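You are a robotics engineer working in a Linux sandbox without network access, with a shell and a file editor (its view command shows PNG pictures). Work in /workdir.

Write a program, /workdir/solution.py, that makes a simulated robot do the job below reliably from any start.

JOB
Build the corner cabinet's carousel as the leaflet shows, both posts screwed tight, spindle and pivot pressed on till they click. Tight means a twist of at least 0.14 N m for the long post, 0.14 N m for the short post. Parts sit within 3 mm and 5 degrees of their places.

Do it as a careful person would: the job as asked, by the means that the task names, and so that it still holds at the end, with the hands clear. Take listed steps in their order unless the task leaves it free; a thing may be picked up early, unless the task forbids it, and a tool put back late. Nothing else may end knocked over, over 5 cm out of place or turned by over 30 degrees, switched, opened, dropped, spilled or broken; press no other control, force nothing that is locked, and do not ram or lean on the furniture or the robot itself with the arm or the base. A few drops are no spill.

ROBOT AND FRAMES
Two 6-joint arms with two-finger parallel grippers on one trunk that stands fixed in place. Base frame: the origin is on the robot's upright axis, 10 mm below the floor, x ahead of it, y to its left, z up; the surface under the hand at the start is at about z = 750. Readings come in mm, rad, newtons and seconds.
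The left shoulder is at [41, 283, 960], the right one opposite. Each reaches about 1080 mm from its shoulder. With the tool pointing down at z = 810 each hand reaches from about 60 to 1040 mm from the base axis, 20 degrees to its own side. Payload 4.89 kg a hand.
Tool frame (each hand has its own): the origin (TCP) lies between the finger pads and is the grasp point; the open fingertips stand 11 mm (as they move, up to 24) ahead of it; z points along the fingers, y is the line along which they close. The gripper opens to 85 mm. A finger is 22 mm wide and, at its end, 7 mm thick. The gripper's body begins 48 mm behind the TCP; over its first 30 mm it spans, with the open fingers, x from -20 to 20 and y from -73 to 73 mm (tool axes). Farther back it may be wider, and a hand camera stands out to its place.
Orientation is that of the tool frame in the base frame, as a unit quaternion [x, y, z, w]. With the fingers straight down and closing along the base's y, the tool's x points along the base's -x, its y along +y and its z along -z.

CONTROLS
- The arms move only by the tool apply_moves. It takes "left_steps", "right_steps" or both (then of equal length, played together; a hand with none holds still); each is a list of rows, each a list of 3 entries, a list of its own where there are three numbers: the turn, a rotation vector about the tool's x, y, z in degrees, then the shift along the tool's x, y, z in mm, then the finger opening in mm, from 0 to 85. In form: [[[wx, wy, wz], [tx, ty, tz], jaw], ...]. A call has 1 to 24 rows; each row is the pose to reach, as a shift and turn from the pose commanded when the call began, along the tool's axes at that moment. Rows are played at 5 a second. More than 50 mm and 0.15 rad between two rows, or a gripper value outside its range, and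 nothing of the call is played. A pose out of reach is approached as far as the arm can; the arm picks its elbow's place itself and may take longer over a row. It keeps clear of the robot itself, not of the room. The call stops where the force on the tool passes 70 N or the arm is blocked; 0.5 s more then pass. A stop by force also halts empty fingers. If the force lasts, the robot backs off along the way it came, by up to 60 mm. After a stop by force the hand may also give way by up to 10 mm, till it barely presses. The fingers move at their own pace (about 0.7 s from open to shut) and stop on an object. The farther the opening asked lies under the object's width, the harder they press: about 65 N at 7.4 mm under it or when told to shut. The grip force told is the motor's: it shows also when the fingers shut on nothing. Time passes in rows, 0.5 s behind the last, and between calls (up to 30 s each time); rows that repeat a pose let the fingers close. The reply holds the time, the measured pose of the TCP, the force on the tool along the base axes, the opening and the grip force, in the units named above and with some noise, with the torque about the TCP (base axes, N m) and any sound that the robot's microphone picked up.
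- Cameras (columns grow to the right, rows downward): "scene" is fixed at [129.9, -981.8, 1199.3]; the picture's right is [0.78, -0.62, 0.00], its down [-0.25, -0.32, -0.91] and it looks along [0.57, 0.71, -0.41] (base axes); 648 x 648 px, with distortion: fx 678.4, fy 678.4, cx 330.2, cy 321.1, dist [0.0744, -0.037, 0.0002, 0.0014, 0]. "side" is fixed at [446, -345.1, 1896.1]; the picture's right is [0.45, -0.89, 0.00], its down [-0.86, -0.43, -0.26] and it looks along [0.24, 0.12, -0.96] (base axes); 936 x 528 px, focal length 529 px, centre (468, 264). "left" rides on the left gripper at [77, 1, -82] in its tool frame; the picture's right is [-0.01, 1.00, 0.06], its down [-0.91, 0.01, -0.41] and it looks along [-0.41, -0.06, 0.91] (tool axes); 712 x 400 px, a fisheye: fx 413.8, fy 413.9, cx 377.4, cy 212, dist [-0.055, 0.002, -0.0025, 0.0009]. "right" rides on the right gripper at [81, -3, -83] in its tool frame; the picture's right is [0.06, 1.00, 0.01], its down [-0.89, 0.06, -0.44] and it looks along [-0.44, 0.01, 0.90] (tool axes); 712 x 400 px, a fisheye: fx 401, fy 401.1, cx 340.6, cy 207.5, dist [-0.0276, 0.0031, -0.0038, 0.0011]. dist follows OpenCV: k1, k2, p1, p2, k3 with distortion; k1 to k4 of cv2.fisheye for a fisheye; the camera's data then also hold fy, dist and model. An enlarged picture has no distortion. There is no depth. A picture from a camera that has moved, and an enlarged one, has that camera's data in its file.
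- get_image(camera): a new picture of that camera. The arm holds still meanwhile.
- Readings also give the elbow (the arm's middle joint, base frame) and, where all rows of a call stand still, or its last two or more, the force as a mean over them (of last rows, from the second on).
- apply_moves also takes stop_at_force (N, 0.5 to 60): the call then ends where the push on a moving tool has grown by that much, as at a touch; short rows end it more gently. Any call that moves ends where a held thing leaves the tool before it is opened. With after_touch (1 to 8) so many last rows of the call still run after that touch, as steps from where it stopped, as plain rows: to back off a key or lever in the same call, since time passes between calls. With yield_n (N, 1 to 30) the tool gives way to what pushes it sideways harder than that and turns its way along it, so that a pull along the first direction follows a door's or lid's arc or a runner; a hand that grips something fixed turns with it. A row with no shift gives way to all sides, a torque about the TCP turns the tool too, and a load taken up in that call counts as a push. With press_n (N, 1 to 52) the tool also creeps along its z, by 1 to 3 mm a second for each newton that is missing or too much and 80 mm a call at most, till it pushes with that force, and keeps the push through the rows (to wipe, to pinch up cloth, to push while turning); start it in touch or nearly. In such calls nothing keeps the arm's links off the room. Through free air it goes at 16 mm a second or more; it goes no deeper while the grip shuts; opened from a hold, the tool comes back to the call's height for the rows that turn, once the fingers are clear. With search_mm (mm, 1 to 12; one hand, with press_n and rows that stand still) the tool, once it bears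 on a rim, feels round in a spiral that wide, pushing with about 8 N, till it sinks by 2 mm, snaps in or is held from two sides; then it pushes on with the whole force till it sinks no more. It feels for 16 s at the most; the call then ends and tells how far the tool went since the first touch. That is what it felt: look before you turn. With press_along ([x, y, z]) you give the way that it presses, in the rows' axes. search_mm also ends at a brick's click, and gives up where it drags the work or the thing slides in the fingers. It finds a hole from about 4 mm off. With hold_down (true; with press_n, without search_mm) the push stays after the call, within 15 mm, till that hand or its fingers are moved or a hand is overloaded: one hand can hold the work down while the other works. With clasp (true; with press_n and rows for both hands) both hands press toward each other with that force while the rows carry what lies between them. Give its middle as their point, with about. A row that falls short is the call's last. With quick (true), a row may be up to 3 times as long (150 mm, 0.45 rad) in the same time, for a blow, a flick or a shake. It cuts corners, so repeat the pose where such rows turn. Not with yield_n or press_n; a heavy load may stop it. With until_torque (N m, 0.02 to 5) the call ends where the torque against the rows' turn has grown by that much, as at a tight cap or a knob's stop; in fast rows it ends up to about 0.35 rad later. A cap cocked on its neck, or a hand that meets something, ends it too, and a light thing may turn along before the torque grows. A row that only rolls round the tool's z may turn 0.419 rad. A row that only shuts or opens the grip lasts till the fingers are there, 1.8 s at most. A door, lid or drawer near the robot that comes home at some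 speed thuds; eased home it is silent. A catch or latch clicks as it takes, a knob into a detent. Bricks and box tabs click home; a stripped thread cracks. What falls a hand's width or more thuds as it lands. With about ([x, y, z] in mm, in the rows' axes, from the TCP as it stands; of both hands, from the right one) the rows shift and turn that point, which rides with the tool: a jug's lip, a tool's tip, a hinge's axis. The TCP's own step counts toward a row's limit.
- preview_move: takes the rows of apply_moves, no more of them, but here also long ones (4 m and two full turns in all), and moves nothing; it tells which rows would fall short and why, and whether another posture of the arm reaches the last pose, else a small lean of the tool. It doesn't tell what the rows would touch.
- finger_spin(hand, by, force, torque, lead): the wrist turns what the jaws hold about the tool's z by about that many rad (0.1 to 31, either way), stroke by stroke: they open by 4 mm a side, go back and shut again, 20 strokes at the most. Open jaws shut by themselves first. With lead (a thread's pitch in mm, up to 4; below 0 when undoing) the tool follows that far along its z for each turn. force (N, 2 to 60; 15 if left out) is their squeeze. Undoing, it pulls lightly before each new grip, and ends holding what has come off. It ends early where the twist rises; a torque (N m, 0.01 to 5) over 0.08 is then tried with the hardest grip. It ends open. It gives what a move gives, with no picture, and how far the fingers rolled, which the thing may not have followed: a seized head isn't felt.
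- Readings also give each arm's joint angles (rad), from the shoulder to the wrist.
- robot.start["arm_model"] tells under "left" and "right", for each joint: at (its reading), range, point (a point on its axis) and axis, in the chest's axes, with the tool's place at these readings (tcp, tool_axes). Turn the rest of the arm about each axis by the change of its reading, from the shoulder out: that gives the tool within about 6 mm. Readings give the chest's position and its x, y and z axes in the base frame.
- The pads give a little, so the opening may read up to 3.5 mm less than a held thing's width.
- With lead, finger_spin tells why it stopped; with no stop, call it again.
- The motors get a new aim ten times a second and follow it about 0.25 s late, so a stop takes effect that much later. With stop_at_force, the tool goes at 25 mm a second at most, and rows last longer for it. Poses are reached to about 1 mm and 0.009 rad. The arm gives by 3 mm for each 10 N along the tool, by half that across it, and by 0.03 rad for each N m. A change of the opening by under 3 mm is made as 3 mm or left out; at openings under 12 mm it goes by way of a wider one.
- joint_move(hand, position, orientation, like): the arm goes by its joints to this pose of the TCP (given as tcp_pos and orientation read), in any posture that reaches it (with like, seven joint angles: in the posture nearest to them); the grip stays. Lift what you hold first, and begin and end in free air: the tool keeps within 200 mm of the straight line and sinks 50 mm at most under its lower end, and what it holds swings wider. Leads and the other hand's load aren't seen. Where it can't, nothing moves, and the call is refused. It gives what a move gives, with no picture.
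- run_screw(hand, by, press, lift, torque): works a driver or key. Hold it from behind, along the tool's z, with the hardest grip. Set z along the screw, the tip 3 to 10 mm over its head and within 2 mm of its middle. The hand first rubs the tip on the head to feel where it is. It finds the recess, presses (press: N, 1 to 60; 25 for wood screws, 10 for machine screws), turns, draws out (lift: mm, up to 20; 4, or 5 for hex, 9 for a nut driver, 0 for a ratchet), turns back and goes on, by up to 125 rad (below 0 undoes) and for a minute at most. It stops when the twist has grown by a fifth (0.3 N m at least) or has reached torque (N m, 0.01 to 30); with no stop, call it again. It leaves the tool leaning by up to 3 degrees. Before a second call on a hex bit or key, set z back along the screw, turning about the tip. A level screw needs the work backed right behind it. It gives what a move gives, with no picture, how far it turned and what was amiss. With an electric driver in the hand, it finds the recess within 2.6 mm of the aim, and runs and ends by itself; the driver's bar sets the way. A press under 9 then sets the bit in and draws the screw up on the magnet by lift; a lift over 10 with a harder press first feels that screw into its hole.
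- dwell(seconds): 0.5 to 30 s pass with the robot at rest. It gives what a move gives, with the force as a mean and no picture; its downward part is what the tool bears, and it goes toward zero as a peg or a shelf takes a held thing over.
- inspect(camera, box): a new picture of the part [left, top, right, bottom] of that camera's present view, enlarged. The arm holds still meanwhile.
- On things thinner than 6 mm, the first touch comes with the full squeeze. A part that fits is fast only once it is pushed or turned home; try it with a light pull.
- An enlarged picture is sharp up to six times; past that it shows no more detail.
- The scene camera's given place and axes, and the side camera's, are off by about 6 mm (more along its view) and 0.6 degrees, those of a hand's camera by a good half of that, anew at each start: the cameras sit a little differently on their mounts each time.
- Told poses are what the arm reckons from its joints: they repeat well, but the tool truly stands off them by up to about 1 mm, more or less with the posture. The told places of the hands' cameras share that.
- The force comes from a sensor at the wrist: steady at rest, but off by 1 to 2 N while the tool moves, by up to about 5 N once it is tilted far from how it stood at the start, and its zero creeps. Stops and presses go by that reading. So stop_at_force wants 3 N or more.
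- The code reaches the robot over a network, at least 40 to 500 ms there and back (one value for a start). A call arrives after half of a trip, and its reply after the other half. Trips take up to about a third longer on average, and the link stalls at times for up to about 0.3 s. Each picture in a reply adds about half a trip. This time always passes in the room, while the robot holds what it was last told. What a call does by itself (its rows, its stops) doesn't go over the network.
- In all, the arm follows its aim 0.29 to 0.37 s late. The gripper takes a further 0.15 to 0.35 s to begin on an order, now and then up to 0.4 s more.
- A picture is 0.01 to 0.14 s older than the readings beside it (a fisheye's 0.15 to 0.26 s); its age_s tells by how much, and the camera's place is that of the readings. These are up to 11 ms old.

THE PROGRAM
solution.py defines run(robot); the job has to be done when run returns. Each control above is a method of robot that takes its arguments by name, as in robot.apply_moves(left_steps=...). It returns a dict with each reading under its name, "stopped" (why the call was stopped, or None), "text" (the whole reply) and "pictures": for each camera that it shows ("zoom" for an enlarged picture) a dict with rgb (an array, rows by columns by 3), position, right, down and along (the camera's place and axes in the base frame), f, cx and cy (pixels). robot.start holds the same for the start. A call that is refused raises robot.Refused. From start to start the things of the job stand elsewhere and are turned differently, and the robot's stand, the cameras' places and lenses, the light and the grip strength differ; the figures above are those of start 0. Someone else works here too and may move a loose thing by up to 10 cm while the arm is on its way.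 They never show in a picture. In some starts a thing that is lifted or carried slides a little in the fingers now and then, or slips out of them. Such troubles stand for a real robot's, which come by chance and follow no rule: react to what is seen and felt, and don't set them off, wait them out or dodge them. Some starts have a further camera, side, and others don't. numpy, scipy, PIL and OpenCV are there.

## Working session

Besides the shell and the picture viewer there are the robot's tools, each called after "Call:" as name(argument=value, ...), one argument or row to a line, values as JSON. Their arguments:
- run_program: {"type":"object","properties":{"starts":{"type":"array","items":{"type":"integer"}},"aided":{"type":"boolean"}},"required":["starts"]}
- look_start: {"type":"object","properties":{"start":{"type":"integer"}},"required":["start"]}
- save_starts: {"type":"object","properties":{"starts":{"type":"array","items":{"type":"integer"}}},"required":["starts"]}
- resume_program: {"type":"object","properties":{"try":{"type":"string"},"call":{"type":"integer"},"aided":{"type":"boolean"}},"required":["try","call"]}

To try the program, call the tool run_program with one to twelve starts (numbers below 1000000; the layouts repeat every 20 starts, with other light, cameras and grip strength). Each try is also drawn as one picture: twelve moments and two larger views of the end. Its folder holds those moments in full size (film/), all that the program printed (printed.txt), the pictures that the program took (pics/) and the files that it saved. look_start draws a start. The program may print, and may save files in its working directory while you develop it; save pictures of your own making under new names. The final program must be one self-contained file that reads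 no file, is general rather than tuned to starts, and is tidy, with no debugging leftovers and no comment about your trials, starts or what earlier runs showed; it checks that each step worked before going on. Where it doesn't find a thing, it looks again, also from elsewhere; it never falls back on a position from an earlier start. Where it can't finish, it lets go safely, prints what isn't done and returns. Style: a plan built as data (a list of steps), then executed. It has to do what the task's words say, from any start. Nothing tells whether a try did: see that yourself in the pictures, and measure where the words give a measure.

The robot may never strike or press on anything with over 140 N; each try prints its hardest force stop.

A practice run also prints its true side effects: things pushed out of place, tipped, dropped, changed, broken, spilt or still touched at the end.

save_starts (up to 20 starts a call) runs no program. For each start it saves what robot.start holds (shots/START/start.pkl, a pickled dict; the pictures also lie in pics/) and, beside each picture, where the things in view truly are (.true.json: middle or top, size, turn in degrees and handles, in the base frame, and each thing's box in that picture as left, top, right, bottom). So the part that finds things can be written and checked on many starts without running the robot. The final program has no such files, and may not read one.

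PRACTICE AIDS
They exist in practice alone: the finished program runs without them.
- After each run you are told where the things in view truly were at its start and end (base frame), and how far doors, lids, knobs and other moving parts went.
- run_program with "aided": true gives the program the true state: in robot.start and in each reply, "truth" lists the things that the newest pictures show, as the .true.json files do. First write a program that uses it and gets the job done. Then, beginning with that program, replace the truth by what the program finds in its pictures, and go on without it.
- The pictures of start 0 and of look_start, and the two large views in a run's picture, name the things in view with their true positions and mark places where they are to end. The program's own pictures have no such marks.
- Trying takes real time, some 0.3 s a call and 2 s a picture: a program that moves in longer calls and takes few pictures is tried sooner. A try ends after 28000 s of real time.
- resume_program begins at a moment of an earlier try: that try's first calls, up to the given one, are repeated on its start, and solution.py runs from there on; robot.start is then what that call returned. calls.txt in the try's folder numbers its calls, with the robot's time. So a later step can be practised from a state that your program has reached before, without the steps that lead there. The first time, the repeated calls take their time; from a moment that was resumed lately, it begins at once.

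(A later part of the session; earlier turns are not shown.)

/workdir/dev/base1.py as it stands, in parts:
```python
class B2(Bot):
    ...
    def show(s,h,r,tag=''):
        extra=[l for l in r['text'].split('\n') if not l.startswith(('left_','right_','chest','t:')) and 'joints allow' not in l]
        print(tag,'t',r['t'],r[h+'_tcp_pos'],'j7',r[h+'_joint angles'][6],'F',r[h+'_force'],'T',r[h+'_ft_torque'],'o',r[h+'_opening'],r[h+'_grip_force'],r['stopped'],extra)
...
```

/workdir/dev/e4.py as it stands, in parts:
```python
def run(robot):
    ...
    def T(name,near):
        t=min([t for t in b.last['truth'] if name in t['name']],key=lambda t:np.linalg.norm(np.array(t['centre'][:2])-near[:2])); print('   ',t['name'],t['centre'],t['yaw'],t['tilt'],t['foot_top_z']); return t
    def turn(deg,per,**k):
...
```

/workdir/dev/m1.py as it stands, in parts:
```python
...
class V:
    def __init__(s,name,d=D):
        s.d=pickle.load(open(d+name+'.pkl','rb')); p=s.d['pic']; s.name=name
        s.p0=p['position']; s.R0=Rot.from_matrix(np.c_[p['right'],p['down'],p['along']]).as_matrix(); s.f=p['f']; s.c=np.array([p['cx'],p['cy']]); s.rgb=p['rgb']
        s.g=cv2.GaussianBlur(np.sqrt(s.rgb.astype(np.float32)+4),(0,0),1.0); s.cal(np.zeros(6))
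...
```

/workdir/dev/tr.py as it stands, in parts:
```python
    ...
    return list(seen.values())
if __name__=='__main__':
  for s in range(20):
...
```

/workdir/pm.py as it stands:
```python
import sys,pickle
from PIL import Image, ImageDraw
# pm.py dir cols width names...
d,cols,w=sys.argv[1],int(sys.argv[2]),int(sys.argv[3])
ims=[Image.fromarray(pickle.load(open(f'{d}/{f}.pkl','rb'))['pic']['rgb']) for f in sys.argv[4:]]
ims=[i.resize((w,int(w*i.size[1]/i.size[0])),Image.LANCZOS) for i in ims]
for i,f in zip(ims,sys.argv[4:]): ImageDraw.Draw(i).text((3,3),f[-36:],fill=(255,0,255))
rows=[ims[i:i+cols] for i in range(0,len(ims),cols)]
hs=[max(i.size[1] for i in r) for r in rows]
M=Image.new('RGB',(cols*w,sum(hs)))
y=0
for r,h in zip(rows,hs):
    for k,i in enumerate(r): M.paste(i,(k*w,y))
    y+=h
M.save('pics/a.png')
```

Call:
run_program(
  starts=[1,3,7,12,18,14],
  aided=true,
)

```text
start 1: the program ran to its end; ended at 13 s after 12 calls; force stops 0; side effects: none; picture: runs/006_start1/film.png
truly, at the start (base frame, mm): carousel base middle [578.0, -119.0, 755.0], turned -56.0 degrees; thrust bearing middle [794.0, 214.0, 759.0], turned -138.0 degrees; carousel shelf middle [531.0, 187.0, 752.0], turned 85.0 degrees; shelf divider middle [854.0, 55.0, 762.0], turned -172.0 degrees; shelf divider middle [849.0, 92.0, 762.0], turned -172.0 degrees; shelf divider middle [843.0, 129.0, 762.0], turned -172.0 degrees; shelf divider middle [838.0, 166.0, 762.0], turned -172.0 degrees; lock ring middle [886.0, 219.0, 760.0], turned -110.0 degrees; spacer sleeve middle [717.0, 198.0, 781.0], turned -104.0 degrees; thrust bearing middle [898.0, -301.0, 759.0], turned 179.0 degrees; carousel shelf middle [645.0, -399.0, 752.0], turned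 -62.0 degrees; shelf divider middle [900.0, -126.0, 762.0], turned -170.0 degrees; shelf divider middle [907.0, -163.0, 762.0], turned -170.0 degrees; shelf divider middle [914.0, -200.0, 762.0], turned -170.0 degrees; shelf divider middle [920.0, -236.0, 762.0], turned -170.0 degrees; lock ring middle [982.0, -290.0, 760.0], turned -3.0 degrees
truly, at the end (base frame, mm): carousel base middle [578.0, -119.0, 755.0], turned -56.0 degrees; thrust bearing middle [794.0, 214.0, 759.0], turned -138.0 degrees; carousel shelf middle [531.0, 187.0, 752.0], turned 85.0 degrees; shelf divider middle [854.0, 55.0, 762.0], turned -172.0 degrees; shelf divider middle [849.0, 92.0, 762.0], turned -172.0 degrees; shelf divider middle [843.0, 129.0, 762.0], turned -172.0 degrees; shelf divider middle [838.0, 166.0, 762.0], turned -172.0 degrees; lock ring middle [886.0, 219.0, 760.0], turned -110.0 degrees; spacer sleeve middle [717.0, 198.0, 781.0], turned -104.0 degrees; thrust bearing middle [898.0, -301.0, 759.0], turned 179.0 degrees; carousel shelf middle [645.0, -399.0, 752.0], turned -62.0 degrees; shelf divider middle [900.0, -126.0, 762.0], turned -170.0 degrees; shelf divider middle [907.0, -163.0, 762.0], turned -170.0 degrees; shelf divider middle [914.0, -200.0, 762.0], turned -170.0 degrees; shelf divider middle [920.0, -236.0, 762.0], turned -170.0 degrees; lock ring middle [982.0, -290.0, 760.0], turned -3.0 degrees

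start 3: the program ran to its end; ended at 11 s after 12 calls; force stops 0; side effects: none; picture: runs/006_start3/film.png
truly, at the start (base frame, mm): carousel base middle [616.0, -167.0, 760.0], turned -56.0 degrees; thrust bearing middle [737.0, 173.0, 764.0], turned -80.0 degrees; carousel shelf middle [482.0, 159.0, 757.0], turned -94.0 degrees; shelf divider middle [773.0, -14.0, 768.0], turned 177.0 degrees; shelf divider middle [775.0, 23.0, 768.0], turned 177.0 degrees; shelf divider middle [777.0, 60.0, 768.0], turned 177.0 degrees; shelf divider middle [779.0, 97.0, 768.0], turned 177.0 degrees; lock ring middle [812.0, 146.0, 765.0], turned -47.0 degrees; spacer sleeve middle [750.0, 278.0, 790.0], turned 0.0 degrees; thrust bearing middle [879.0, -384.0, 764.0], turned 10.0 degrees; carousel shelf middle [619.0, -529.0, 757.0], turned -50.0 degrees; shelf divider middle [822.0, -231.0, 768.0], turned -149.0 degrees; shelf divider middle [841.0, -263.0, 768.0], turned -149.0 degrees; shelf divider middle [860.0, -294.0, 768.0], turned -149.0 degrees; shelf divider middle [879.0, -326.0, 768.0], turned -149.0 degrees; lock ring middle [947.0, -382.0, 765.0], turned -93.0 degrees
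truly, at the end (base frame, mm): carousel base middle [616.0, -167.0, 760.0], turned -56.0 degrees; thrust bearing middle [737.0, 173.0, 764.0], turned -80.0 degrees; carousel shelf middle [482.0, 159.0, 757.0], turned -94.0 degrees; shelf divider middle [773.0, -14.0, 768.0], turned 177.0 degrees; shelf divider middle [775.0, 23.0, 768.0], turned 177.0 degrees; shelf divider middle [777.0, 60.0, 768.0], turned 177.0 degrees; shelf divider middle [779.0, 97.0, 768.0], turned 177.0 degrees; lock ring middle [812.0, 146.0, 765.0], turned -47.0 degrees; spacer sleeve middle [750.0, 278.0, 790.0], turned 0.0 degrees; thrust bearing middle [879.0, -384.0, 764.0], turned 10.0 degrees; carousel shelf middle [619.0, -529.0, 757.0], turned -50.0 degrees; shelf divider middle [822.0, -231.0, 768.0], turned -149.0 degrees; shelf divider middle [841.0, -263.0, 768.0], turned -149.0 degrees; shelf divider middle [860.0, -294.0, 768.0], turned -149.0 degrees; shelf divider middle [879.0, -326.0, 768.0], turned -149.0 degrees; lock ring middle [947.0, -382.0, 765.0], turned -93.0 degrees

start 7: the program ran to its end; ended at 11 s after 12 calls; force stops 0; side effects: none; picture: runs/006_start7/film.png
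truly, at the start (base frame, mm): carousel base middle [458.0, -163.0, 760.0], turned -73.0 degrees; thrust bearing middle [736.0, 109.0, 764.0], turned 133.0 degrees; carousel shelf middle [496.0, 164.0, 757.0], turned -173.0 degrees; shelf divider middle [721.0, -65.0, 768.0], turned 160.0 degrees; shelf divider middle [734.0, -29.0, 768.0], turned 160.0 degrees; shelf divider middle [747.0, 7.0, 768.0], turned 160.0 degrees; shelf divider middle [760.0, 43.0, 768.0], turned 160.0 degrees; lock ring middle [809.0, 91.0, 765.0], turned -165.0 degrees; spacer sleeve middle [785.0, 229.0, 791.0], turned 52.0 degrees; thrust bearing middle [727.0, -436.0, 764.0], turned -160.0 degrees; carousel shelf middle [460.0, -563.0, 757.0], turned -136.0 degrees; shelf divider middle [745.0, -252.0, 768.0], turned -172.0 degrees; shelf divider middle [750.0, -289.0, 768.0], turned -172.0 degrees; shelf divider middle [755.0, -327.0, 768.0], turned -172.0 degrees; shelf divider middle [760.0, -365.0, 768.0], turned -172.0 degrees; lock ring middle [800.0, -424.0, 765.0], turned 5.0 degrees
truly, at the end (base frame, mm): carousel base middle [458.0, -163.0, 760.0], turned -73.0 degrees; thrust bearing middle [736.0, 109.0, 764.0], turned 133.0 degrees; carousel shelf middle [496.0, 164.0, 757.0], turned -173.0 degrees; shelf divider middle [721.0, -65.0, 768.0], turned 160.0 degrees; shelf divider middle [734.0, -29.0, 768.0], turned 160.0 degrees; shelf divider middle [747.0, 7.0, 768.0], turned 160.0 degrees; shelf divider middle [760.0, 43.0, 768.0], turned 160.0 degrees; lock ring middle [809.0, 91.0, 765.0], turned -165.0 degrees; spacer sleeve middle [785.0, 229.0, 791.0], turned 52.0 degrees; thrust bearing middle [727.0, -436.0, 764.0], turned -160.0 degrees; carousel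 shelf middle [460.0, -563.0, 757.0], turned -136.0 degrees; shelf divider middle [745.0, -252.0, 768.0], turned -172.0 degrees; shelf divider middle [750.0, -289.0, 768.0], turned -172.0 degrees; shelf divider middle [755.0, -327.0, 768.0], turned -172.0 degrees; shelf divider middle [760.0, -365.0, 768.0], turned -172.0 degrees; lock ring middle [800.0, -424.0, 765.0], turned 5.0 degrees

start 12: the program ran to its end; ended at 12 s after 12 calls; force stops 0; side effects: none; picture: runs/006_start12/film.png
truly, at the start (base frame, mm): carousel base middle [538.0, -29.0, 766.0], turned -122.0 degrees; thrust bearing middle [736.0, 311.0, 769.0], turned 6.0 degrees; carousel shelf middle [472.0, 260.0, 763.0], turned -93.0 degrees; shelf divider middle [805.0, 131.0, 773.0], turned -169.0 degrees; shelf divider middle [798.0, 166.0, 773.0], turned -169.0 degrees; shelf divider middle [791.0, 201.0, 773.0], turned -169.0 degrees; shelf divider middle [784.0, 236.0, 773.0], turned -169.0 degrees; lock ring middle [808.0, 315.0, 770.0], turned -159.0 degrees; spacer sleeve middle [693.0, 216.0, 791.0], turned 8.0 degrees; thrust bearing middle [868.0, -273.0, 769.0], turned 79.0 degrees; carousel shelf middle [594.0, -377.0, 763.0], turned -76.0 degrees; shelf divider middle [819.0, -92.0, 773.0], turned -152.0 degrees; shelf divider middle [836.0, -124.0, 773.0], turned -152.0 degrees; shelf divider middle [852.0, -156.0, 773.0], turned -152.0 degrees; shelf divider middle [869.0, -187.0, 773.0], turned -152.0 degrees; lock ring middle [934.0, -233.0, 770.0], turned 98.0 degrees
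truly, at the end (base frame, mm): carousel base middle [538.0, -29.0, 766.0], turned -122.0 degrees; thrust bearing middle [736.0, 311.0, 769.0], turned 6.0 degrees; carousel shelf middle [472.0, 260.0, 763.0], turned -93.0 degrees; shelf divider middle [805.0, 131.0, 773.0], turned -169.0 degrees; shelf divider middle [798.0, 166.0, 773.0], turned -169.0 degrees; shelf divider middle [791.0, 201.0, 773.0], turned -169.0 degrees; shelf divider middle [784.0, 236.0, 773.0], turned -169.0 degrees; lock ring middle [808.0, 315.0, 770.0], turned -159.0 degrees; spacer sleeve middle [693.0, 216.0, 791.0], turned 8.0 degrees; thrust bearing middle [868.0, -273.0, 769.0], turned 79.0 degrees; carousel shelf middle [594.0, -377.0, 763.0], turned -76.0 degrees; shelf divider middle [819.0, -92.0, 773.0], turned -152.0 degrees; shelf divider middle [836.0, -124.0, 773.0], turned -152.0 degrees; shelf divider middle [852.0, -156.0, 773.0], turned -152.0 degrees; shelf divider middle [869.0, -187.0, 773.0], turned -152.0 degrees; lock ring middle [934.0, -233.0, 770.0], turned 98.0 degrees

start 18: the program ran to its end; ended at 14 s after 12 calls; force stops 0; side effects: none; picture: runs/006_start18/film.png
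truly, at the start (base frame, mm): carousel base middle [444.0, 61.0, 768.0], turned -70.0 degrees; thrust bearing middle [641.0, 386.0, 772.0], turned 98.0 degrees; carousel shelf middle [396.0, 348.0, 765.0], turned -101.0 degrees; shelf divider middle [687.0, 187.0, 776.0], turned -180.0 degrees; shelf divider middle [687.0, 224.0, 776.0], turned -180.0 degrees; shelf divider middle [687.0, 260.0, 776.0], turned -180.0 degrees; shelf divider middle [686.0, 297.0, 776.0], turned -180.0 degrees; lock ring middle [730.0, 367.0, 773.0], turned 11.0 degrees; spacer sleeve middle [647.0, 474.0, 798.0], turned -7.0 degrees; thrust bearing middle [758.0, -184.0, 772.0], turned 129.0 degrees; carousel shelf middle [529.0, -249.0, 765.0], turned -78.0 degrees; shelf divider middle [777.0, -7.0, 776.0], turned -170.0 degrees; shelf divider middle [783.0, -43.0, 776.0], turned -170.0 degrees; shelf divider middle [789.0, -79.0, 776.0], turned -170.0 degrees; shelf divider middle [795.0, -116.0, 776.0], turned -170.0 degrees; lock ring middle [847.0, -163.0, 773.0], turned 131.0 degrees
truly, at the end (base frame, mm): carousel base middle [444.0, 61.0, 768.0], turned -70.0 degrees; thrust bearing middle [641.0, 386.0, 772.0], turned 98.0 degrees; carousel shelf middle [396.0, 348.0, 765.0], turned -101.0 degrees; shelf divider middle [687.0, 187.0, 776.0], turned -180.0 degrees; shelf divider middle [687.0, 224.0, 776.0], turned -180.0 degrees; shelf divider middle [687.0, 260.0, 776.0], turned -180.0 degrees; shelf divider middle [686.0, 297.0, 776.0], turned -180.0 degrees; lock ring middle [730.0, 367.0, 773.0], turned 11.0 degrees; spacer sleeve middle [647.0, 474.0, 798.0], turned -7.0 degrees; thrust bearing middle [758.0, -184.0, 772.0], turned 129.0 degrees; carousel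 shelf middle [529.0, -249.0, 765.0], turned -78.0 degrees; shelf divider middle [777.0, -7.0, 776.0], turned -170.0 degrees; shelf divider middle [783.0, -43.0, 776.0], turned -170.0 degrees; shelf divider middle [789.0, -79.0, 776.0], turned -170.0 degrees; shelf divider middle [795.0, -116.0, 776.0], turned -170.0 degrees; lock ring middle [847.0, -163.0, 773.0], turned 131.0 degrees

start 14: the program ran to its end; ended at 10 s after 12 calls; force stops 0; side effects: none; picture: runs/006_start14/film.png
truly, at the start (base frame, mm): carousel base middle [522.0, 6.0, 765.0], turned -145.0 degrees; thrust bearing middle [693.0, 349.0, 769.0], turned -167.0 degrees; carousel shelf middle [450.0, 302.0, 762.0], turned -60.0 degrees; shelf divider middle [792.0, 164.0, 774.0], turned -166.0 degrees; shelf divider middle [783.0, 203.0, 774.0], turned -166.0 degrees; shelf divider middle [774.0, 242.0, 774.0], turned -166.0 degrees; shelf divider middle [764.0, 280.0, 774.0], turned -166.0 degrees; lock ring middle [789.0, 386.0, 770.0], turned 101.0 degrees; spacer sleeve middle [678.0, 457.0, 798.0], turned -12.0 degrees; thrust bearing middle [850.0, -173.0, 769.0], turned 150.0 degrees; carousel shelf middle [628.0, -318.0, 762.0], turned -74.0 degrees; shelf divider middle [845.0, -3.0, 774.0], turned -167.0 degrees; shelf divider middle [854.0, -41.0, 774.0], turned -167.0 degrees; shelf divider middle [863.0, -80.0, 774.0], turned -167.0 degrees; shelf divider middle [872.0, -119.0, 774.0], turned -167.0 degrees; lock ring middle [936.0, -174.0, 770.0], turned -74.0 degrees
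truly, at the end (base frame, mm): carousel base middle [522.0, 6.0, 765.0], turned -145.0 degrees; thrust bearing middle [693.0, 349.0, 769.0], turned -167.0 degrees; carousel shelf middle [450.0, 302.0, 762.0], turned -60.0 degrees; shelf divider middle [792.0, 164.0, 774.0], turned -166.0 degrees; shelf divider middle [783.0, 203.0, 774.0], turned -166.0 degrees; shelf divider middle [774.0, 242.0, 774.0], turned -166.0 degrees; shelf divider middle [764.0, 280.0, 774.0], turned -166.0 degrees; lock ring middle [789.0, 386.0, 770.0], turned 101.0 degrees; spacer sleeve middle [678.0, 457.0, 798.0], turned -12.0 degrees; thrust bearing middle [850.0, -173.0, 769.0], turned 150.0 degrees; carousel shelf middle [628.0, -318.0, 762.0], turned -74.0 degrees; shelf divider middle [845.0, -3.0, 774.0], turned -167.0 degrees; shelf divider middle [854.0, -41.0, 774.0], turned -167.0 degrees; shelf divider middle [863.0, -80.0, 774.0], turned -167.0 degrees; shelf divider middle [872.0, -119.0, 774.0], turned -167.0 degrees; lock ring middle [936.0, -174.0, 770.0], turned -74.0 degrees
```

```bash
cd /workdir; ls runs; python3 pm.py runs 3 600 $(cd runs; for r in *_start1 *_start12 *_start18; do echo $r/right_wide $r/right_tray $r/left_tray; done)
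```

```text
002_start0
003_start0
004_start0
005_start0
006_start1
006_start12
006_start14
006_start18
006_start3
006_start7
```

View /workdir/pics/a.png

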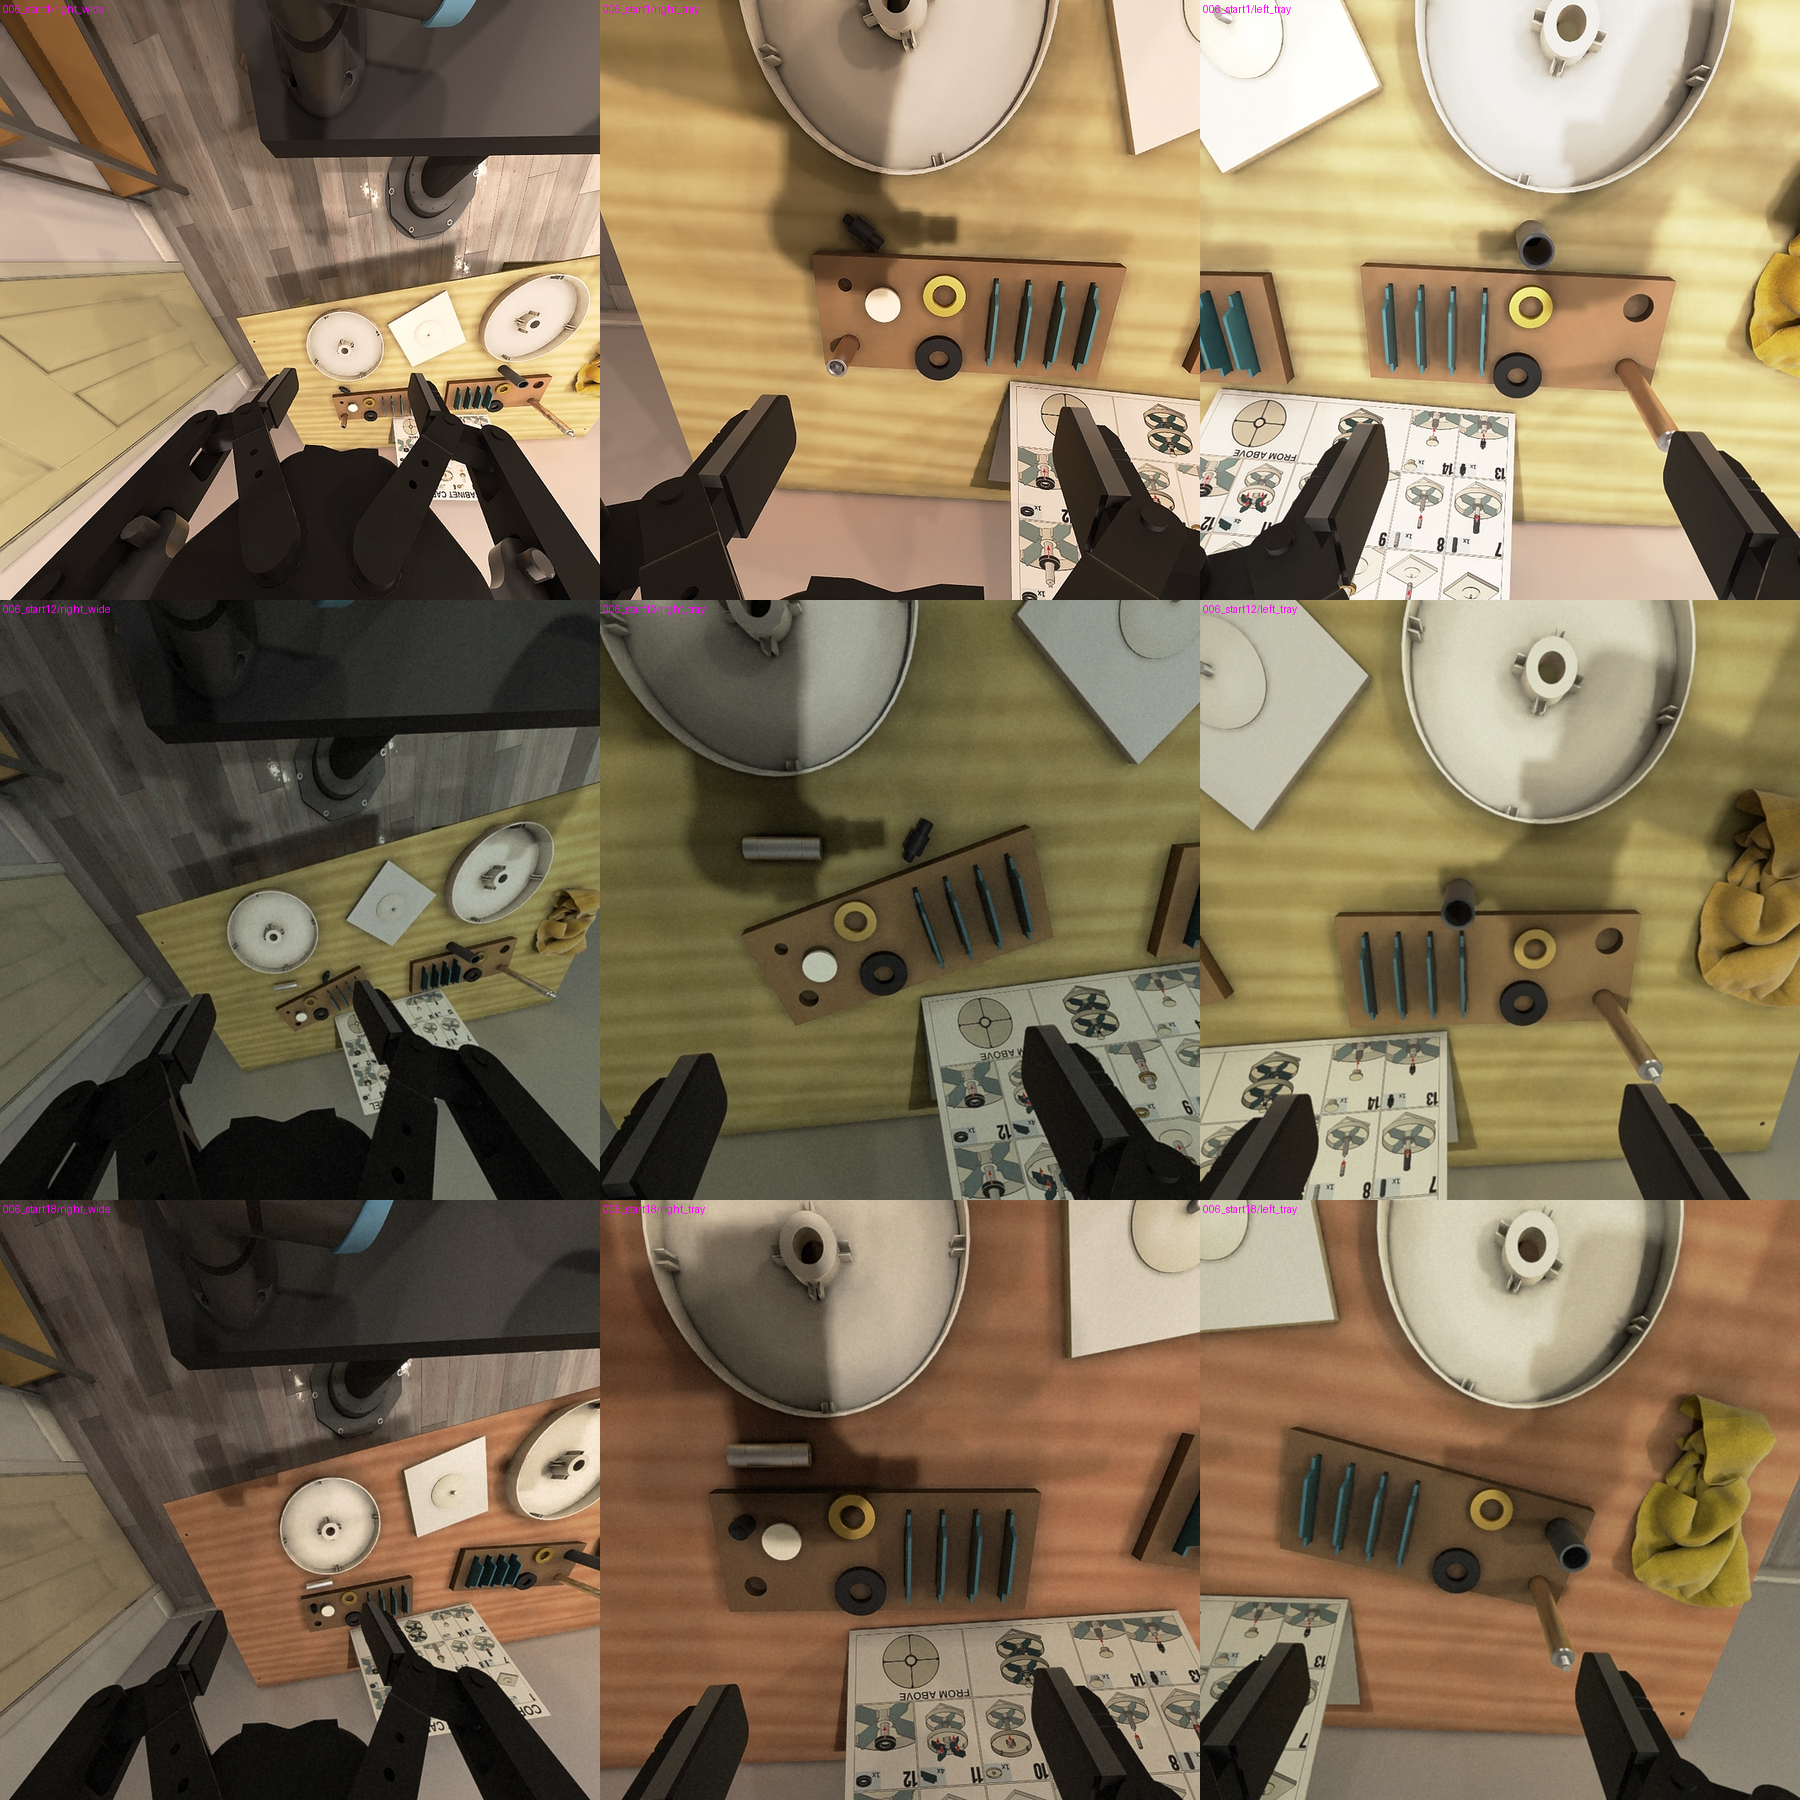

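```bash
cd /workdir; mkdir -p src
cat > src/a_shapes.py <<'E'
"""Build the corner cabinet's carousel.

The hand cameras are calibrated on a shelf, every part is found by fitting its
shape to the edges in their pictures, and the leaflet's steps (PLAN, at the end)
are then carried out and checked one by one.  Lengths are in mm, angles in
degrees and forces in N unless a name says otherwise.
"""
import copy
import itertools
from dataclasses import dataclass, replace

import cv2
import numpy as np
from scipy.spatial.transform import Rotation

UP = np.array([0.0, 0.0, 1.0])


class Trouble(Exception):
    """A step did not work; it may work when tried again."""


# ---------------------------------------------------------------- geometry

def rotation(vector):
    """Matrix of a rotation vector given in degrees."""
    return cv2.Rodrigues(np.radians(np.asarray(vector, float)))[0]


def rotation_vector(matrix):
    return np.degrees(Rotation.from_matrix(matrix).as_rotvec())


def yawed(angle):
    return rotation(UP * angle)


def heading(vector):
    return float(np.degrees(np.arctan2(vector[1], vector[0])))


def wrap(angle, period=360.0):
    return (angle + period / 2) % period - period / 2


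def length(vectors):
    return np.linalg.norm(vectors, axis=-1)


def unit(vectors):
    return vectors / np.maximum(length(vectors), 1e-9)[..., None]


def level_grid(reach, step):
    """Level offsets on a square grid round zero."""
    line = step * np.arange(-round(reach / step), round(reach / step) + 1)
    x, y = np.meshgrid(line, line)
    return np.c_[x.ravel(), y.ravel(), np.zeros(x.size)]


# ------------------------------------------------------------------ shapes

def circle_edge(radius, z):
    """Rows of point and tangent along a level circle."""
    angle = np.linspace(0, 2 * np.pi, int(np.clip(radius * 3.2, 24, 128)), endpoint=False) + 0.02
    cos, sin = np.cos(angle), np.sin(angle)
    return np.c_[radius * cos, radius * sin, np.full_like(cos, z), -sin, cos, 0 * cos]


def line_edge(start, end):
    """Rows of point and tangent along a straight edge."""
    start, end = np.asarray(start, float), np.asarray(end, float)
    count = int(np.clip(length(end - start) / 2.5, 3, 36))
    share = (np.arange(count)[:, None] + 1) / (count + 1)
    return np.c_[start + share * (end - start), np.tile(unit(end - start), (count, 1))]


def prism_edges(corners, depth):
    """Edges of a polygon drawn out along the vector depth."""
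    front = np.asarray(corners, float)
    back = front + depth
    pairs = [*zip(front, back), *zip(front, np.roll(front, 1, 0)), *zip(back, np.roll(back, 1, 0))]
    return [line_edge(a, b) for a, b in pairs if length(a - b) > 1.5]


def plate_edges(x, y, z):
    return prism_edges([(-x, -y, 0), (x, -y, 0), (x, y, 0), (-x, y, 0)], (0, 0, z))


class Shape:
    """A solid at nominal size, z up from its foot.

    tubes are (inner radius, outer radius, z from, z to), boxes (corner, corner),
    edges the visible lines beyond the tubes' own, and patches points at which
    its colour shows from above.
    """

    def __init__(self, tubes=(), boxes=(), edges=(), colour=None, patches=(), period=None):
        self.tubes = tubes
        self.boxes = [np.sort(np.asarray(box, float), axis=0) for box in boxes]
        self.colour = colour
        self.patches = np.asarray(patches, float)
        self.period = period  # turn about z after which it looks the same; None if round
        circles = {(r, z) for tube in tubes for r in tube[:2] for z in tube[2:] if r}
        self.edges = np.vstack([np.zeros((0, 6)), *edges, *(circle_edge(*c) for c in sorted(circles))])
        corners = np.vstack([self.edges[:, :3], *self.boxes])
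        self.height = corners[:, 2].max()
        self.reach = length(corners).max()

    def outline(self, eye):
        """Edges, and the flanks of the round walls as seen from eye."""
        rows = [self.edges]
        for _, radius, low, high in self.tubes:
            if high - low > 6 and length(eye[:2]) > 1.5 * radius:
                spread = np.degrees(np.arccos(radius / length(eye[:2])))
                for side in (-spread, spread):
                    foot = yawed(heading(eye) + side)[:, 0] * radius
                    rows.append(line_edge(foot + UP * low, foot + UP * high))
        return np.vstack(rows)

    def hides(self, points, eye, skin=0.15):
        """Which of the points it hides from eye."""
        ray = eye - points + 1e-9
        hidden = np.zeros(len(points), bool)
        nearest = -(points[:, :2] * ray[:, :2]).sum(1) / (ray[:, :2] ** 2).sum(1)
        for inner, outer, low, high in self.tubes:
            span = (np.array([[low + skin], [high - skin]]) - points[:, 2]) / ray[:, 2]
            first, last = np.clip(np.sort(span, axis=0), 0, 1)
            stops = np.stack([first, last, np.clip(nearest, first, last)])
            radii = length(points[:, :2] + stops[..., None] * ray[:, :2])
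            hidden |= (last > first) & (radii.min(0) < outer - skin) & (radii.max(0) > inner + skin)
        for low, high in self.boxes:
            span = np.sort([(low + skin - points) / ray, (high - skin - points) / ray], axis=0)
            hidden |= np.maximum(span[0].max(1), 0) < np.minimum(span[1].min(1), 1)
        return hidden

    def distance(self, points):
        """Distance of the points from the surface, below zero inside."""
        radius, z = length(points[..., :2]), points[..., 2]
        gaps = [np.stack([np.maximum(radius - outer, (inner or -outer) - radius),
                          np.maximum(z - high, low - z)], -1) for inner, outer, low, high in self.tubes]
        gaps += [np.maximum(low - points, points - high) for low, high in self.boxes]
        return np.min([length(np.maximum(g, 0)) + np.minimum(g.max(-1), 0) for g in gaps], axis=0)


def round_patches(radius, z):
    return [yawed(angle)[:, 0] * radius + UP * z for angle in range(0, 360, 72)]


def shelf_shape():
    """A round tray with four pairs of flared ribs at its hub and four at its rim."""
    edges, boxes = [], []
    profile = [(2.3, 3), (5.3, 3), (5.3, 28.5), (4.4, 28.5), (2.3, 24.5)]
    for quarter, start, side in itertools.product(range(4), (24, 127), (-1, 1)):
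        turn = yawed(90 * quarter)
        edges += prism_edges([turn @ (start, side * y, z) for y, z in profile], turn @ (10, 0, 0))
        boxes.append((turn @ (start, side * 2.3, 3), turn @ (start + 10, side * 5.3, 26)))
    return Shape([(13.1, 24, 3, 40), (137, 140, 0, 34), (13.1, 137.2, 0, 3)], boxes, edges,
                 "pale", round_patches(70, 3), period=90)


def divider_shape():
    half = [(55, 0), (55, 35.5), (42.8, 35.5), (35.2, 54)]
    corners = [(x, -2, z) for x, z in half] + [(-x, -2, z) for x, z in half[::-1]]
    return Shape([], [((-55, -2, 0), (55, 2, 35.5)), ((-39, -2, 35), (39, 2, 44)), ((-35, -2, 35), (35, 2, 54))],
                 prism_edges(corners, (0, 4, 0)), "teal",
                 [(x, 0, 52) for x in (-30, -15, 0, 15, 30)], period=180)


SHAPES = {
    "base": Shape([(0, 45, 18, 21), (0, 5, 32, 43), (0, 4, 43, 46)], [((-100, -100, 0), (100, 100, 18))],
                  plate_edges(100, 100, 18), "pale", round_patches(75, 18), period=90),
    "tray": Shape([], [((-66, -176, 0), (66, 176, 22))], plate_edges(66, 176, 22), "warm",
                  [(x, y, 22) for x in (-60, 60) for y in (-165, 165)], period=180),
    "long post": Shape([(5, 12.5, 0, 18), (0, 12.5, 18, 170), (0, 5, 170, 183), (0, 4, 183, 186)],
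                       colour="steel", patches=round_patches(8.5, 170)),
    "short post": Shape([(5, 12.5, 0, 18), (0, 12.5, 18, 64), (8, 12.5, 64, 84)],
                        edges=[circle_edge(9.6, 84)], colour="steel", patches=round_patches(10, 84)),
    "bearing": Shape([(13.2, 26, 0, 10)], edges=[circle_edge(14.6, 10)],
                     colour="warm", patches=round_patches(20, 10)),
    "lock ring": Shape([(13.2, 31, 0, 12)], colour="dark", patches=round_patches(23, 12)),
    "sleeve": Shape([(13.4, 17, 0, 100)], colour="dark", patches=round_patches(12, 98)),
    "spindle": Shape([(0, 8, 0, 16), (0, 12, 16, 38), (0, 6, 38, 50)],
                     colour="dark", patches=round_patches(7, 34)),
    "pivot": Shape([(6, 14, 0, 17), (0, 21, 17, 22)], colour="pale", patches=round_patches(14, 22)),
    "shelf": shelf_shape(),
    "divider": divider_shape(),
}


@dataclass(eq=False)
class Part:
    """A shape at a place: pos is its foot, the columns of rot are its axes."""
    kind: str
    shape: Shape
    pos: np.ndarray
    rot: np.ndarray
    scale: float = 1.0

    def world(self, points):
        return self.pos + self.scale * np.asarray(points, float) @ self.rot.T

    def local(self, points):
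        return (points - self.pos) @ self.rot / self.scale

    def at(self, z):
        """The point on its axis at nominal height z."""
        return self.world(UP * z)

    @property
    def middle(self):
        return self.at(self.shape.height / 2)

    @property
    def top(self):
        return self.at(self.shape.height)

    @property
    def upright(self):
        return self.rot[2, 2] > 0.9

    def moved(self, shift=(0, 0, 0), turn=(0, 0, 0)):
        """A copy, shifted and turned about its middle."""
        spin = rotation(turn)
        return replace(self, pos=self.middle + shift + spin @ (self.pos - self.middle), rot=spin @ self.rot)

    def distance(self, points):
        return self.scale * self.shape.distance(self.local(points))

    def hides(self, points, eye):
        return self.shape.hides(self.local(points), self.local(eye))

E
cat > src/b_vision.py <<'E'

# ------------------------------------------------------------------ vision

# Ranges of warmth (log of red over blue, against a shelf's) and of brightness
# (against the picture's median) that a colour may show.
COLOURS = {
    "teal": ((-9.0, -0.3), (0.0, 9.0)),
    "dark": ((-0.6, 0.3), (0.0, 0.85)),
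    "pale": ((-0.35, 0.25), (0.55, 9.0)),
    "steel": ((-0.45, 0.35), (0.2, 9.0)),
    "warm": ((0.2, 9.0), (0.2, 9.0)),
}


def sample(image, pixels):
    """Image values at pixel positions, zero outside it."""
    flat = pixels.reshape(-1, 2).astype(np.float32)
    rows = np.pad(flat, ((0, 512 - len(flat) % 512), (0, 0))).reshape(-1, 512, 2)
    values = cv2.remap(image, rows, None, cv2.INTER_LINEAR)
    return values.reshape(-1, *image.shape[2:])[:len(flat)].reshape(*pixels.shape[:-1], *image.shape[2:])


class View:
    """An undistorted picture, its camera's place and its edges."""

    def __init__(self, picture, blockers=(), white=None):
        self.eye = np.asarray(picture["position"], float)
        self.rot = Rotation.from_matrix(np.c_[picture["right"], picture["down"], picture["along"]]).as_matrix()
        self.focal = picture["f"]
        self.centre = np.array([picture["cx"], picture["cy"]])
        self.blockers = list(blockers)  # parts that may hide what is looked for
        self.white = white  # warmth of a shelf in this camera
        self.rgb = cv2.GaussianBlur(np.asarray(picture["rgb"], np.float32), (0, 0), 0.9)
        gx, gy = (cv2.Sobel(self.rgb, cv2.CV_32F, *order, scale=1 / 8) for order in ((1, 0), (0, 1)))
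        self.energy = (gx * gx + gy * gy).mean(2)
        self.slant = np.dstack([(gx * gx - gy * gy).mean(2), 2 * (gx * gy).mean(2)])
        self.grain = max(0.7, 1.8 * float(np.sqrt(np.median(self.energy))))
        self.brightness = float(np.median(self.rgb.mean(2)))
        self.fields = {}

    def corrected(self, error):
        """The same picture with the camera shifted and turned in its own axes."""
        view = copy.copy(self)
        view.eye, view.rot = self.eye + self.rot @ error[:3], self.rot @ rotation(error[3:])
        return view

    def project(self, points):
        seen = (points - self.eye) @ self.rot
        return self.centre + self.focal * seen[..., :2] / np.maximum(seen[..., 2:], 1.0)

    def inside(self, pixels):
        return ((pixels > 3) & (pixels < np.array(self.rgb.shape[1::-1]) - 4)).all(-1)

    def pixel_size(self, points):
        return np.maximum((points - self.eye) @ self.rot[:, 2], 1.0) / self.focal

    def warmth(self, points):
        rgb = sample(self.rgb, self.project(points)) + 6
        return np.log(rgb[..., 0] / rgb[..., 2])

    def colour_share(self, part, shifts=np.zeros((1, 3))):
        """For each shift of the part, the share of its patches that show its colour."""
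        patches = part.shape.patches
        if not part.upright and part.shape.period is None:
            patches = UP * part.shape.height * np.linspace(0.15, 0.85, 5)[:, None]
        points = part.world(patches) + shifts[:, None]
        pixels = self.project(points)
        good = self.inside(pixels)
        if self.white is not None:
            shades = self.warmth(points) - self.white, sample(self.rgb, pixels).mean(-1) / self.brightness
            for shade, (low, high) in zip(shades, COLOURS[part.shape.colour]):
                good &= (low < shade) & (shade < high)
        return good.mean(1)

    def outline(self, part, alone=False):
        """Points of the part's visible edges, in its own axes, and their normals in the picture."""
        rows = part.shape.outline(part.local(self.eye))
        if not alone:
            rows = rows[self.inside(self.project(part.world(rows[:, :3])))]
        for solid in [part] if alone else [part, *self.blockers]:
            rows = rows[~solid.hides(part.world(rows[:, :3]), self.eye)]
        points = rows[:, :3]
        along = unit(self.project(part.world(points + 0.1 * rows[:, 3:])) - self.project(part.world(points)))
        return points, along[:, ::-1] * (1, -1)

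    def agreement(self, part, shifts, step, most=400, alone=False):
        """For each shift of the part, how well the picture's edges run along its outline."""
        blur = round(float(np.clip(0.45 * step / self.pixel_size(part.middle), 0.5, 6)) * 2) / 2
        if blur not in self.fields:
            field = self.slant / (self.energy + 4 * self.grain ** 2)[..., None]
            self.fields[blur] = cv2.GaussianBlur(field, (0, 0), blur)
        points, normals = self.outline(part, alone)
        if len(points) < 12:
            return np.zeros(len(shifts))
        chosen = np.linspace(0, len(points) - 1, min(most, len(points))).astype(int)
        nx, ny = normals[chosen].T
        found = sample(self.fields[blur], self.project(part.world(points[chosen]) + shifts[:, None]))
        return (found[..., 0] @ (nx * nx - ny * ny) + found[..., 1] @ (2 * nx * ny)) / len(chosen)

    def match(self, part, reach):
        """Pair outline points with edges up to reach away.

        Gives the paired points, their normals, the edges' pixels and how many points were tried.
        """
        points, normals = self.outline(part)
        span = int(np.clip(reach / self.pixel_size(part.middle), 2, 40)) + 1
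        offsets = np.arange(-span, span + 1.0)
        pixels = self.project(part.world(points))
        lines = pixels[:, None] + offsets[:, None] * normals[:, None]
        nx, ny = normals.T[..., None]
        slant, energy = sample(self.slant, lines), sample(self.energy, lines)
        across = slant[..., 0] * (nx * nx - ny * ny) + slant[..., 1] * 2 * nx * ny
        strength = np.sqrt(np.maximum(across, 0))
        before, here, after = strength[:, :-2], strength[:, 1:-1], strength[:, 2:]
        peak = (here >= before) & (here > after) & (here > self.grain) & (across > 0.6 * energy)[:, 1:-1]
        merit = peak * np.sqrt(here) * np.exp(-(offsets[1:-1] / span) ** 2 * 1.5)
        rows = np.flatnonzero(peak.any(1))
        best = rows, merit[rows].argmax(1)
        fine = 0.5 * (before[best] - after[best]) / (before[best] - 2 * here[best] + after[best])
        found = pixels[rows] + normals[rows] * (offsets[best[1] + 1] + fine)[:, None]
        return points[rows], normals[rows], found, len(points)

    def misfit(self, part, points, normals, found):
        """Distances of paired points from their edges, in units of what is to be expected."""
        world = part.world(points)
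        return ((self.project(world) - found) * normals).sum(1) / np.hypot(0.5, 0.15 / self.pixel_size(world))

    def support(self, part):
        """The share of the part's outline that lies on edges of the picture."""
        *pairs, tried = self.match(part, 0.5)
        return float((np.abs(self.misfit(part, *pairs)) < 2.5).sum() / max(tried, 30))


def fit(model, sigma, reaches=(1.5, 1.0, 0.6, 0.5)):
    """The parameters that lay the outlines onto the edges.

    model maps parameters to pairs of view and part; sigma is how far from zero each may well be.
    """
    sigma = np.asarray(sigma, float)
    x = np.zeros(len(sigma))
    for reach in reaches:
        pairs = [view.match(part, reach)[:3] for view, part in model(x)]
        worth = np.concatenate([np.full(len(p[0]), 25 / max(len(p[0]), 60)) for p in pairs])

        def misfit(x):
            return np.concatenate([view.misfit(part, *p) for (view, part), p in zip(model(x), pairs)])

        errors = misfit(x)
        slopes = np.stack([(misfit(x + 1e-3 * axis) - errors) / 1e-3 for axis in np.eye(len(x))], 1)
        step = np.zeros(len(x))
        for tolerance in np.geomspace(max(4 * reach, 1.5), 1.2, 5):
            weighted = slopes.T * (worth / (1 + ((errors + slopes @ step) / tolerance) ** 2))
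            step = -np.linalg.solve(weighted @ slopes + np.diag(sigma ** -2), weighted @ errors + x / sigma ** 2)
        x += step
    return x


def has_yaw(part):
    return part.shape.period is not None or abs(part.rot[2, 2]) < 0.98


def yaw_step(part, step):
    """The turn about the vertical that moves the part's ends by about step."""
    ends = part.world(part.shape.edges[:, :3]) - part.middle
    return np.degrees(1.5 * step / length(ends[:, :2]).max())


def settle(views, part, rise=0.05, reaches=(1.5, 1.0, 0.6, 0.5)):
    """Fit a part that is nearly in place; rise is how uncertain its height is."""
    def placed(x):
        return part.moved(x[:3], UP * x[3])

    sigma = [5, 5, rise, 5 if has_yaw(part) else 0.01]
    return placed(fit(lambda x: [(view, placed(x)) for view in views], sigma, reaches))


def snap(view, part, reach, swing=0.0):
    """Find a part that is within reach, and within swing degrees, of where it is thought to be."""
    finest = max(0.4, 0.8 * view.pixel_size(part.middle))
    while True:
        step = max(reach / 10, finest)
        turn = yaw_step(part, step)
        count = int(np.ceil(swing / turn)) if has_yaw(part) else 0
        options = [part.moved(turn=UP * turn * i) for i in range(-count, count + 1)]
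        shifts = level_grid(reach, step)
        scores = np.array([view.agreement(option, shifts, step) for option in options])
        best = np.unravel_index(scores.argmax(), scores.shape)
        part = options[best[0]].moved(shifts[best[1]])
        if step <= finest:
            return settle([view], part, reaches=(1.0, 0.6, 0.5))
        reach, swing = 2 * step, min(swing, 1.5 * turn)


def hunt(view, model, reach, count, step=None):
    """The likeliest places, with their support, of parts that rest as model does within reach of it."""
    step = step or max(1.2, 2 * view.pixel_size(model.middle))
    period = model.shape.period if model.upright else 360
    turns = np.arange(0, period, yaw_step(model, 1.3 * step)) if has_yaw(model) else [0]
    cell = level_grid(22 * step, step)
    hits = []
    for offset in level_grid(reach, 45 * step):
        part = model.moved(offset)
        if not view.inside(view.project(part.top + cell[::22])).any():
            continue
        near = cell[view.colour_share(centre_patch(part), cell) > 0] if has_yaw(model) else cell
        for turn in turns if len(near) else []:
            option = part.moved(turn=UP * turn)
            shifts = near[view.colour_share(option, near) > 0.55]
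            if len(shifts):
                scores = view.agreement(option, shifts, step, most=80, alone=True)
                hits += [(scores[i], option, shifts[i]) for i in np.argsort(-scores)[:25]]
    places, found = np.zeros((0, 3)), []
    for _, option, shift in sorted(hits, key=lambda hit: -hit[0])[:3000]:
        if len(found) < count and not (length(places - option.pos - shift) < 8 + 2 * step).any():
            places = np.vstack([places, option.pos + shift])
            found.append(snap(view, option.moved(shift), 2 * step, yaw_step(model, 1.3 * step)))
    rated = [(view.support(part), part) for part in found if view.colour_share(part)[0] > 0.55]
    return sorted(rated, key=lambda pair: -pair[0])


def centre_patch(part):
    """The part with a single colour patch, on the vertical through its middle."""
    height = part.world(part.shape.patches)[:, 2].mean() if part.upright else part.middle[2]
    shape = copy.copy(part.shape)
    shape.patches, shape.period = part.local(np.array([[*part.middle[:2], height]])), 360
    return replace(part, shape=shape)

E
cat > dev/t1.py <<'E'
import sys,pickle,time
exec(open('src/a_shapes.py').read()+open('src/b_vision.py').read())
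def draw(img,view,part,col,txt=''):
    P,_=view.outline(part)
    for u in view.project(part.world(P)): cv2.circle(img,tuple((u*16).round().astype(int)),8,col,-1,cv2.LINE_AA,4)
    if txt: cv2.putText(img,txt,tuple(view.project(part.top).astype(int)+[8,0]),0,.4,col,1,cv2.LINE_AA)
if __name__=='__main__':
  ims=[]
  for st in sys.argv[1:]:
    for h in('left','right'):
        d=pickle.load(open(f'runs/006_start{st}/{h}_tray.pkl','rb')); T=d['truth']
        sh=[t for t in T if t['name']=='carousel shelf']; s=sh[0]['size'][0]/280; z0=sh[0]['foot_top_z'][0]
        v=View(d['pic']); c=d['pose'][h][0]+[60,0,0]
        t=min(sh,key=lambda t:abs(t['centre'][1]-c[1])); P=np.array(t['centre'])+level_grid(80,10); P=P[v.inside(v.project(P))]
        v.white=float(np.median(v.warmth(P))); img=d['pic']['rgb'].copy()
        print(st,h,'white',round(v.white,2),'grain',round(v.grain,2))
        L=rotation([0,90,0])
        for k,z,R,n in [('divider',4,None,8),('bearing',22,None,3),('lock ring',22,None,3),('sleeve',4,None,3),('long post',4,None,4),('short post',4,None,4),('short post',12.5,L,4),('spindle',6,None,3),('spindle',12,L,4),('pivot',22,None,3)]:
            t0=time.time()
            r=hunt(v,Part(k,SHAPES[k],np.array([c[0],c[1],z0+z*s]),np.eye(3) if R is None else R,s),300,n)
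            print(f' {k}{z}:',*[f'{a:.2f}' for a,_ in r[:6 if k=="divider" else 2]],f'({time.time()-t0:.0f}s)',end='')
            for a,p in r:
                if a>.5: draw(img,v,p,(255,0,255) if a>.65 else (0,0,255),f'{k} {a:.2f}')
        print(); ims.append(img[130:560])
  cv2.imwrite('pics/a.png',np.vstack([np.hstack(ims[i:i+2]) for i in range(0,len(ims),2)])[...,::-1])
E
python3 dev/t1.py 1 12 18
```

```text
1 left white 0.04 grain 2.01
 divider4: 0.78 0.74 0.72 0.71 0.63 0.59 (0s) bearing22: 0.87 0.33 (0s) lock ring22: 0.95 (0s) sleeve4: 0.78 0.49 (0s) long post4: 0.41 0.40 (0s) short post4: 0.46 0.42 (0s) short post12.5: 0.57 0.56 (13s) spindle6: 0.26 0.23 (0s) spindle12: 0.57 0.56 (2s) pivot22: 0.47 0.46 (0s)
1 right white 0.31 grain 1.53
 divider4: 0.70 0.58 0.58 0.55 0.53 0.46 (0s) bearing22: 0.84 0.15 (0s) lock ring22: 0.94 0.25 (0s) sleeve4: 0.43 0.39 (0s) long post4: 0.49 0.33 (0s) short post4: 0.61 0.47 (0s) short post12.5: 0.55 0.52 (18s) spindle6: 0.43 0.35 (0s) spindle12: 0.60 0.58 (2s) pivot22: 1.00 0.39 (0s)
12 left white 0.15 grain 2.16
 divider4: 0.76 0.74 0.71 0.69 0.67 0.64 (0s) bearing22: 0.90 0.28 (0s) lock ring22: 0.93 0.36 (0s) sleeve4: 0.70 0.34 (0s) long post4: 0.63 0.63 (0s) short post4: 0.45 0.42 (0s) short post12.5: 0.62 0.59 (9s) spindle6: 0.32 0.32 (0s) spindle12: 0.50 0.35 (1s) pivot22: 0.52 0.45 (0s)
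12 right white 0.15 grain 2.18
 divider4: 0.77 0.73 0.70 0.67 0.61 0.60 (0s) bearing22: 0.82 0.34 (0s) lock ring22: 0.88 0.44 (0s) sleeve4: 0.50 0.47 (0s) long post4: 0.49 0.47 (0s) short post4: 0.44 0.43 (0s) short post12.5: 0.62 0.61 (9s) spindle6: 0.33 0.30 (0s) spindle12: 0.41 0.40 (2s) pivot22: 0.77 0.48 (0s)
18 left white 0.16 grain 2.3
 divider4: 0.68 0.65 0.62 0.58 0.57 0.55 (0s) bearing22: 0.82 0.29 (0s) lock ring22: 0.95 0.24 (0s) sleeve4: 0.73 0.31 (0s) long post4: 0.50 0.28 (0s) short post4: 0.44 0.42 (0s) short post12.5: 0.53 0.51 (8s) spindle6: 0.36 0.22 (0s) spindle12: 0.54 0.52 (2s) pivot22: 0.39 0.28 (0s)
18 right white 0.26 grain 2.28
 divider4: 0.71 0.65 0.64 0.62 0.61 0.60 (0s) bearing22: 0.74 0.23 (0s) lock ring22: 0.95 0.37 (0s) sleeve4: 0.37 (0s) long post4: 0.39 0.33 (0s) short post4: 0.44 0.42 (0s) short post12.5: 0.56 0.53 (11s) spindle6: 0.56 0.26 (0s) spindle12: 0.55 0.51 (2s) pivot22: 0.89 0.49 (0s)
```

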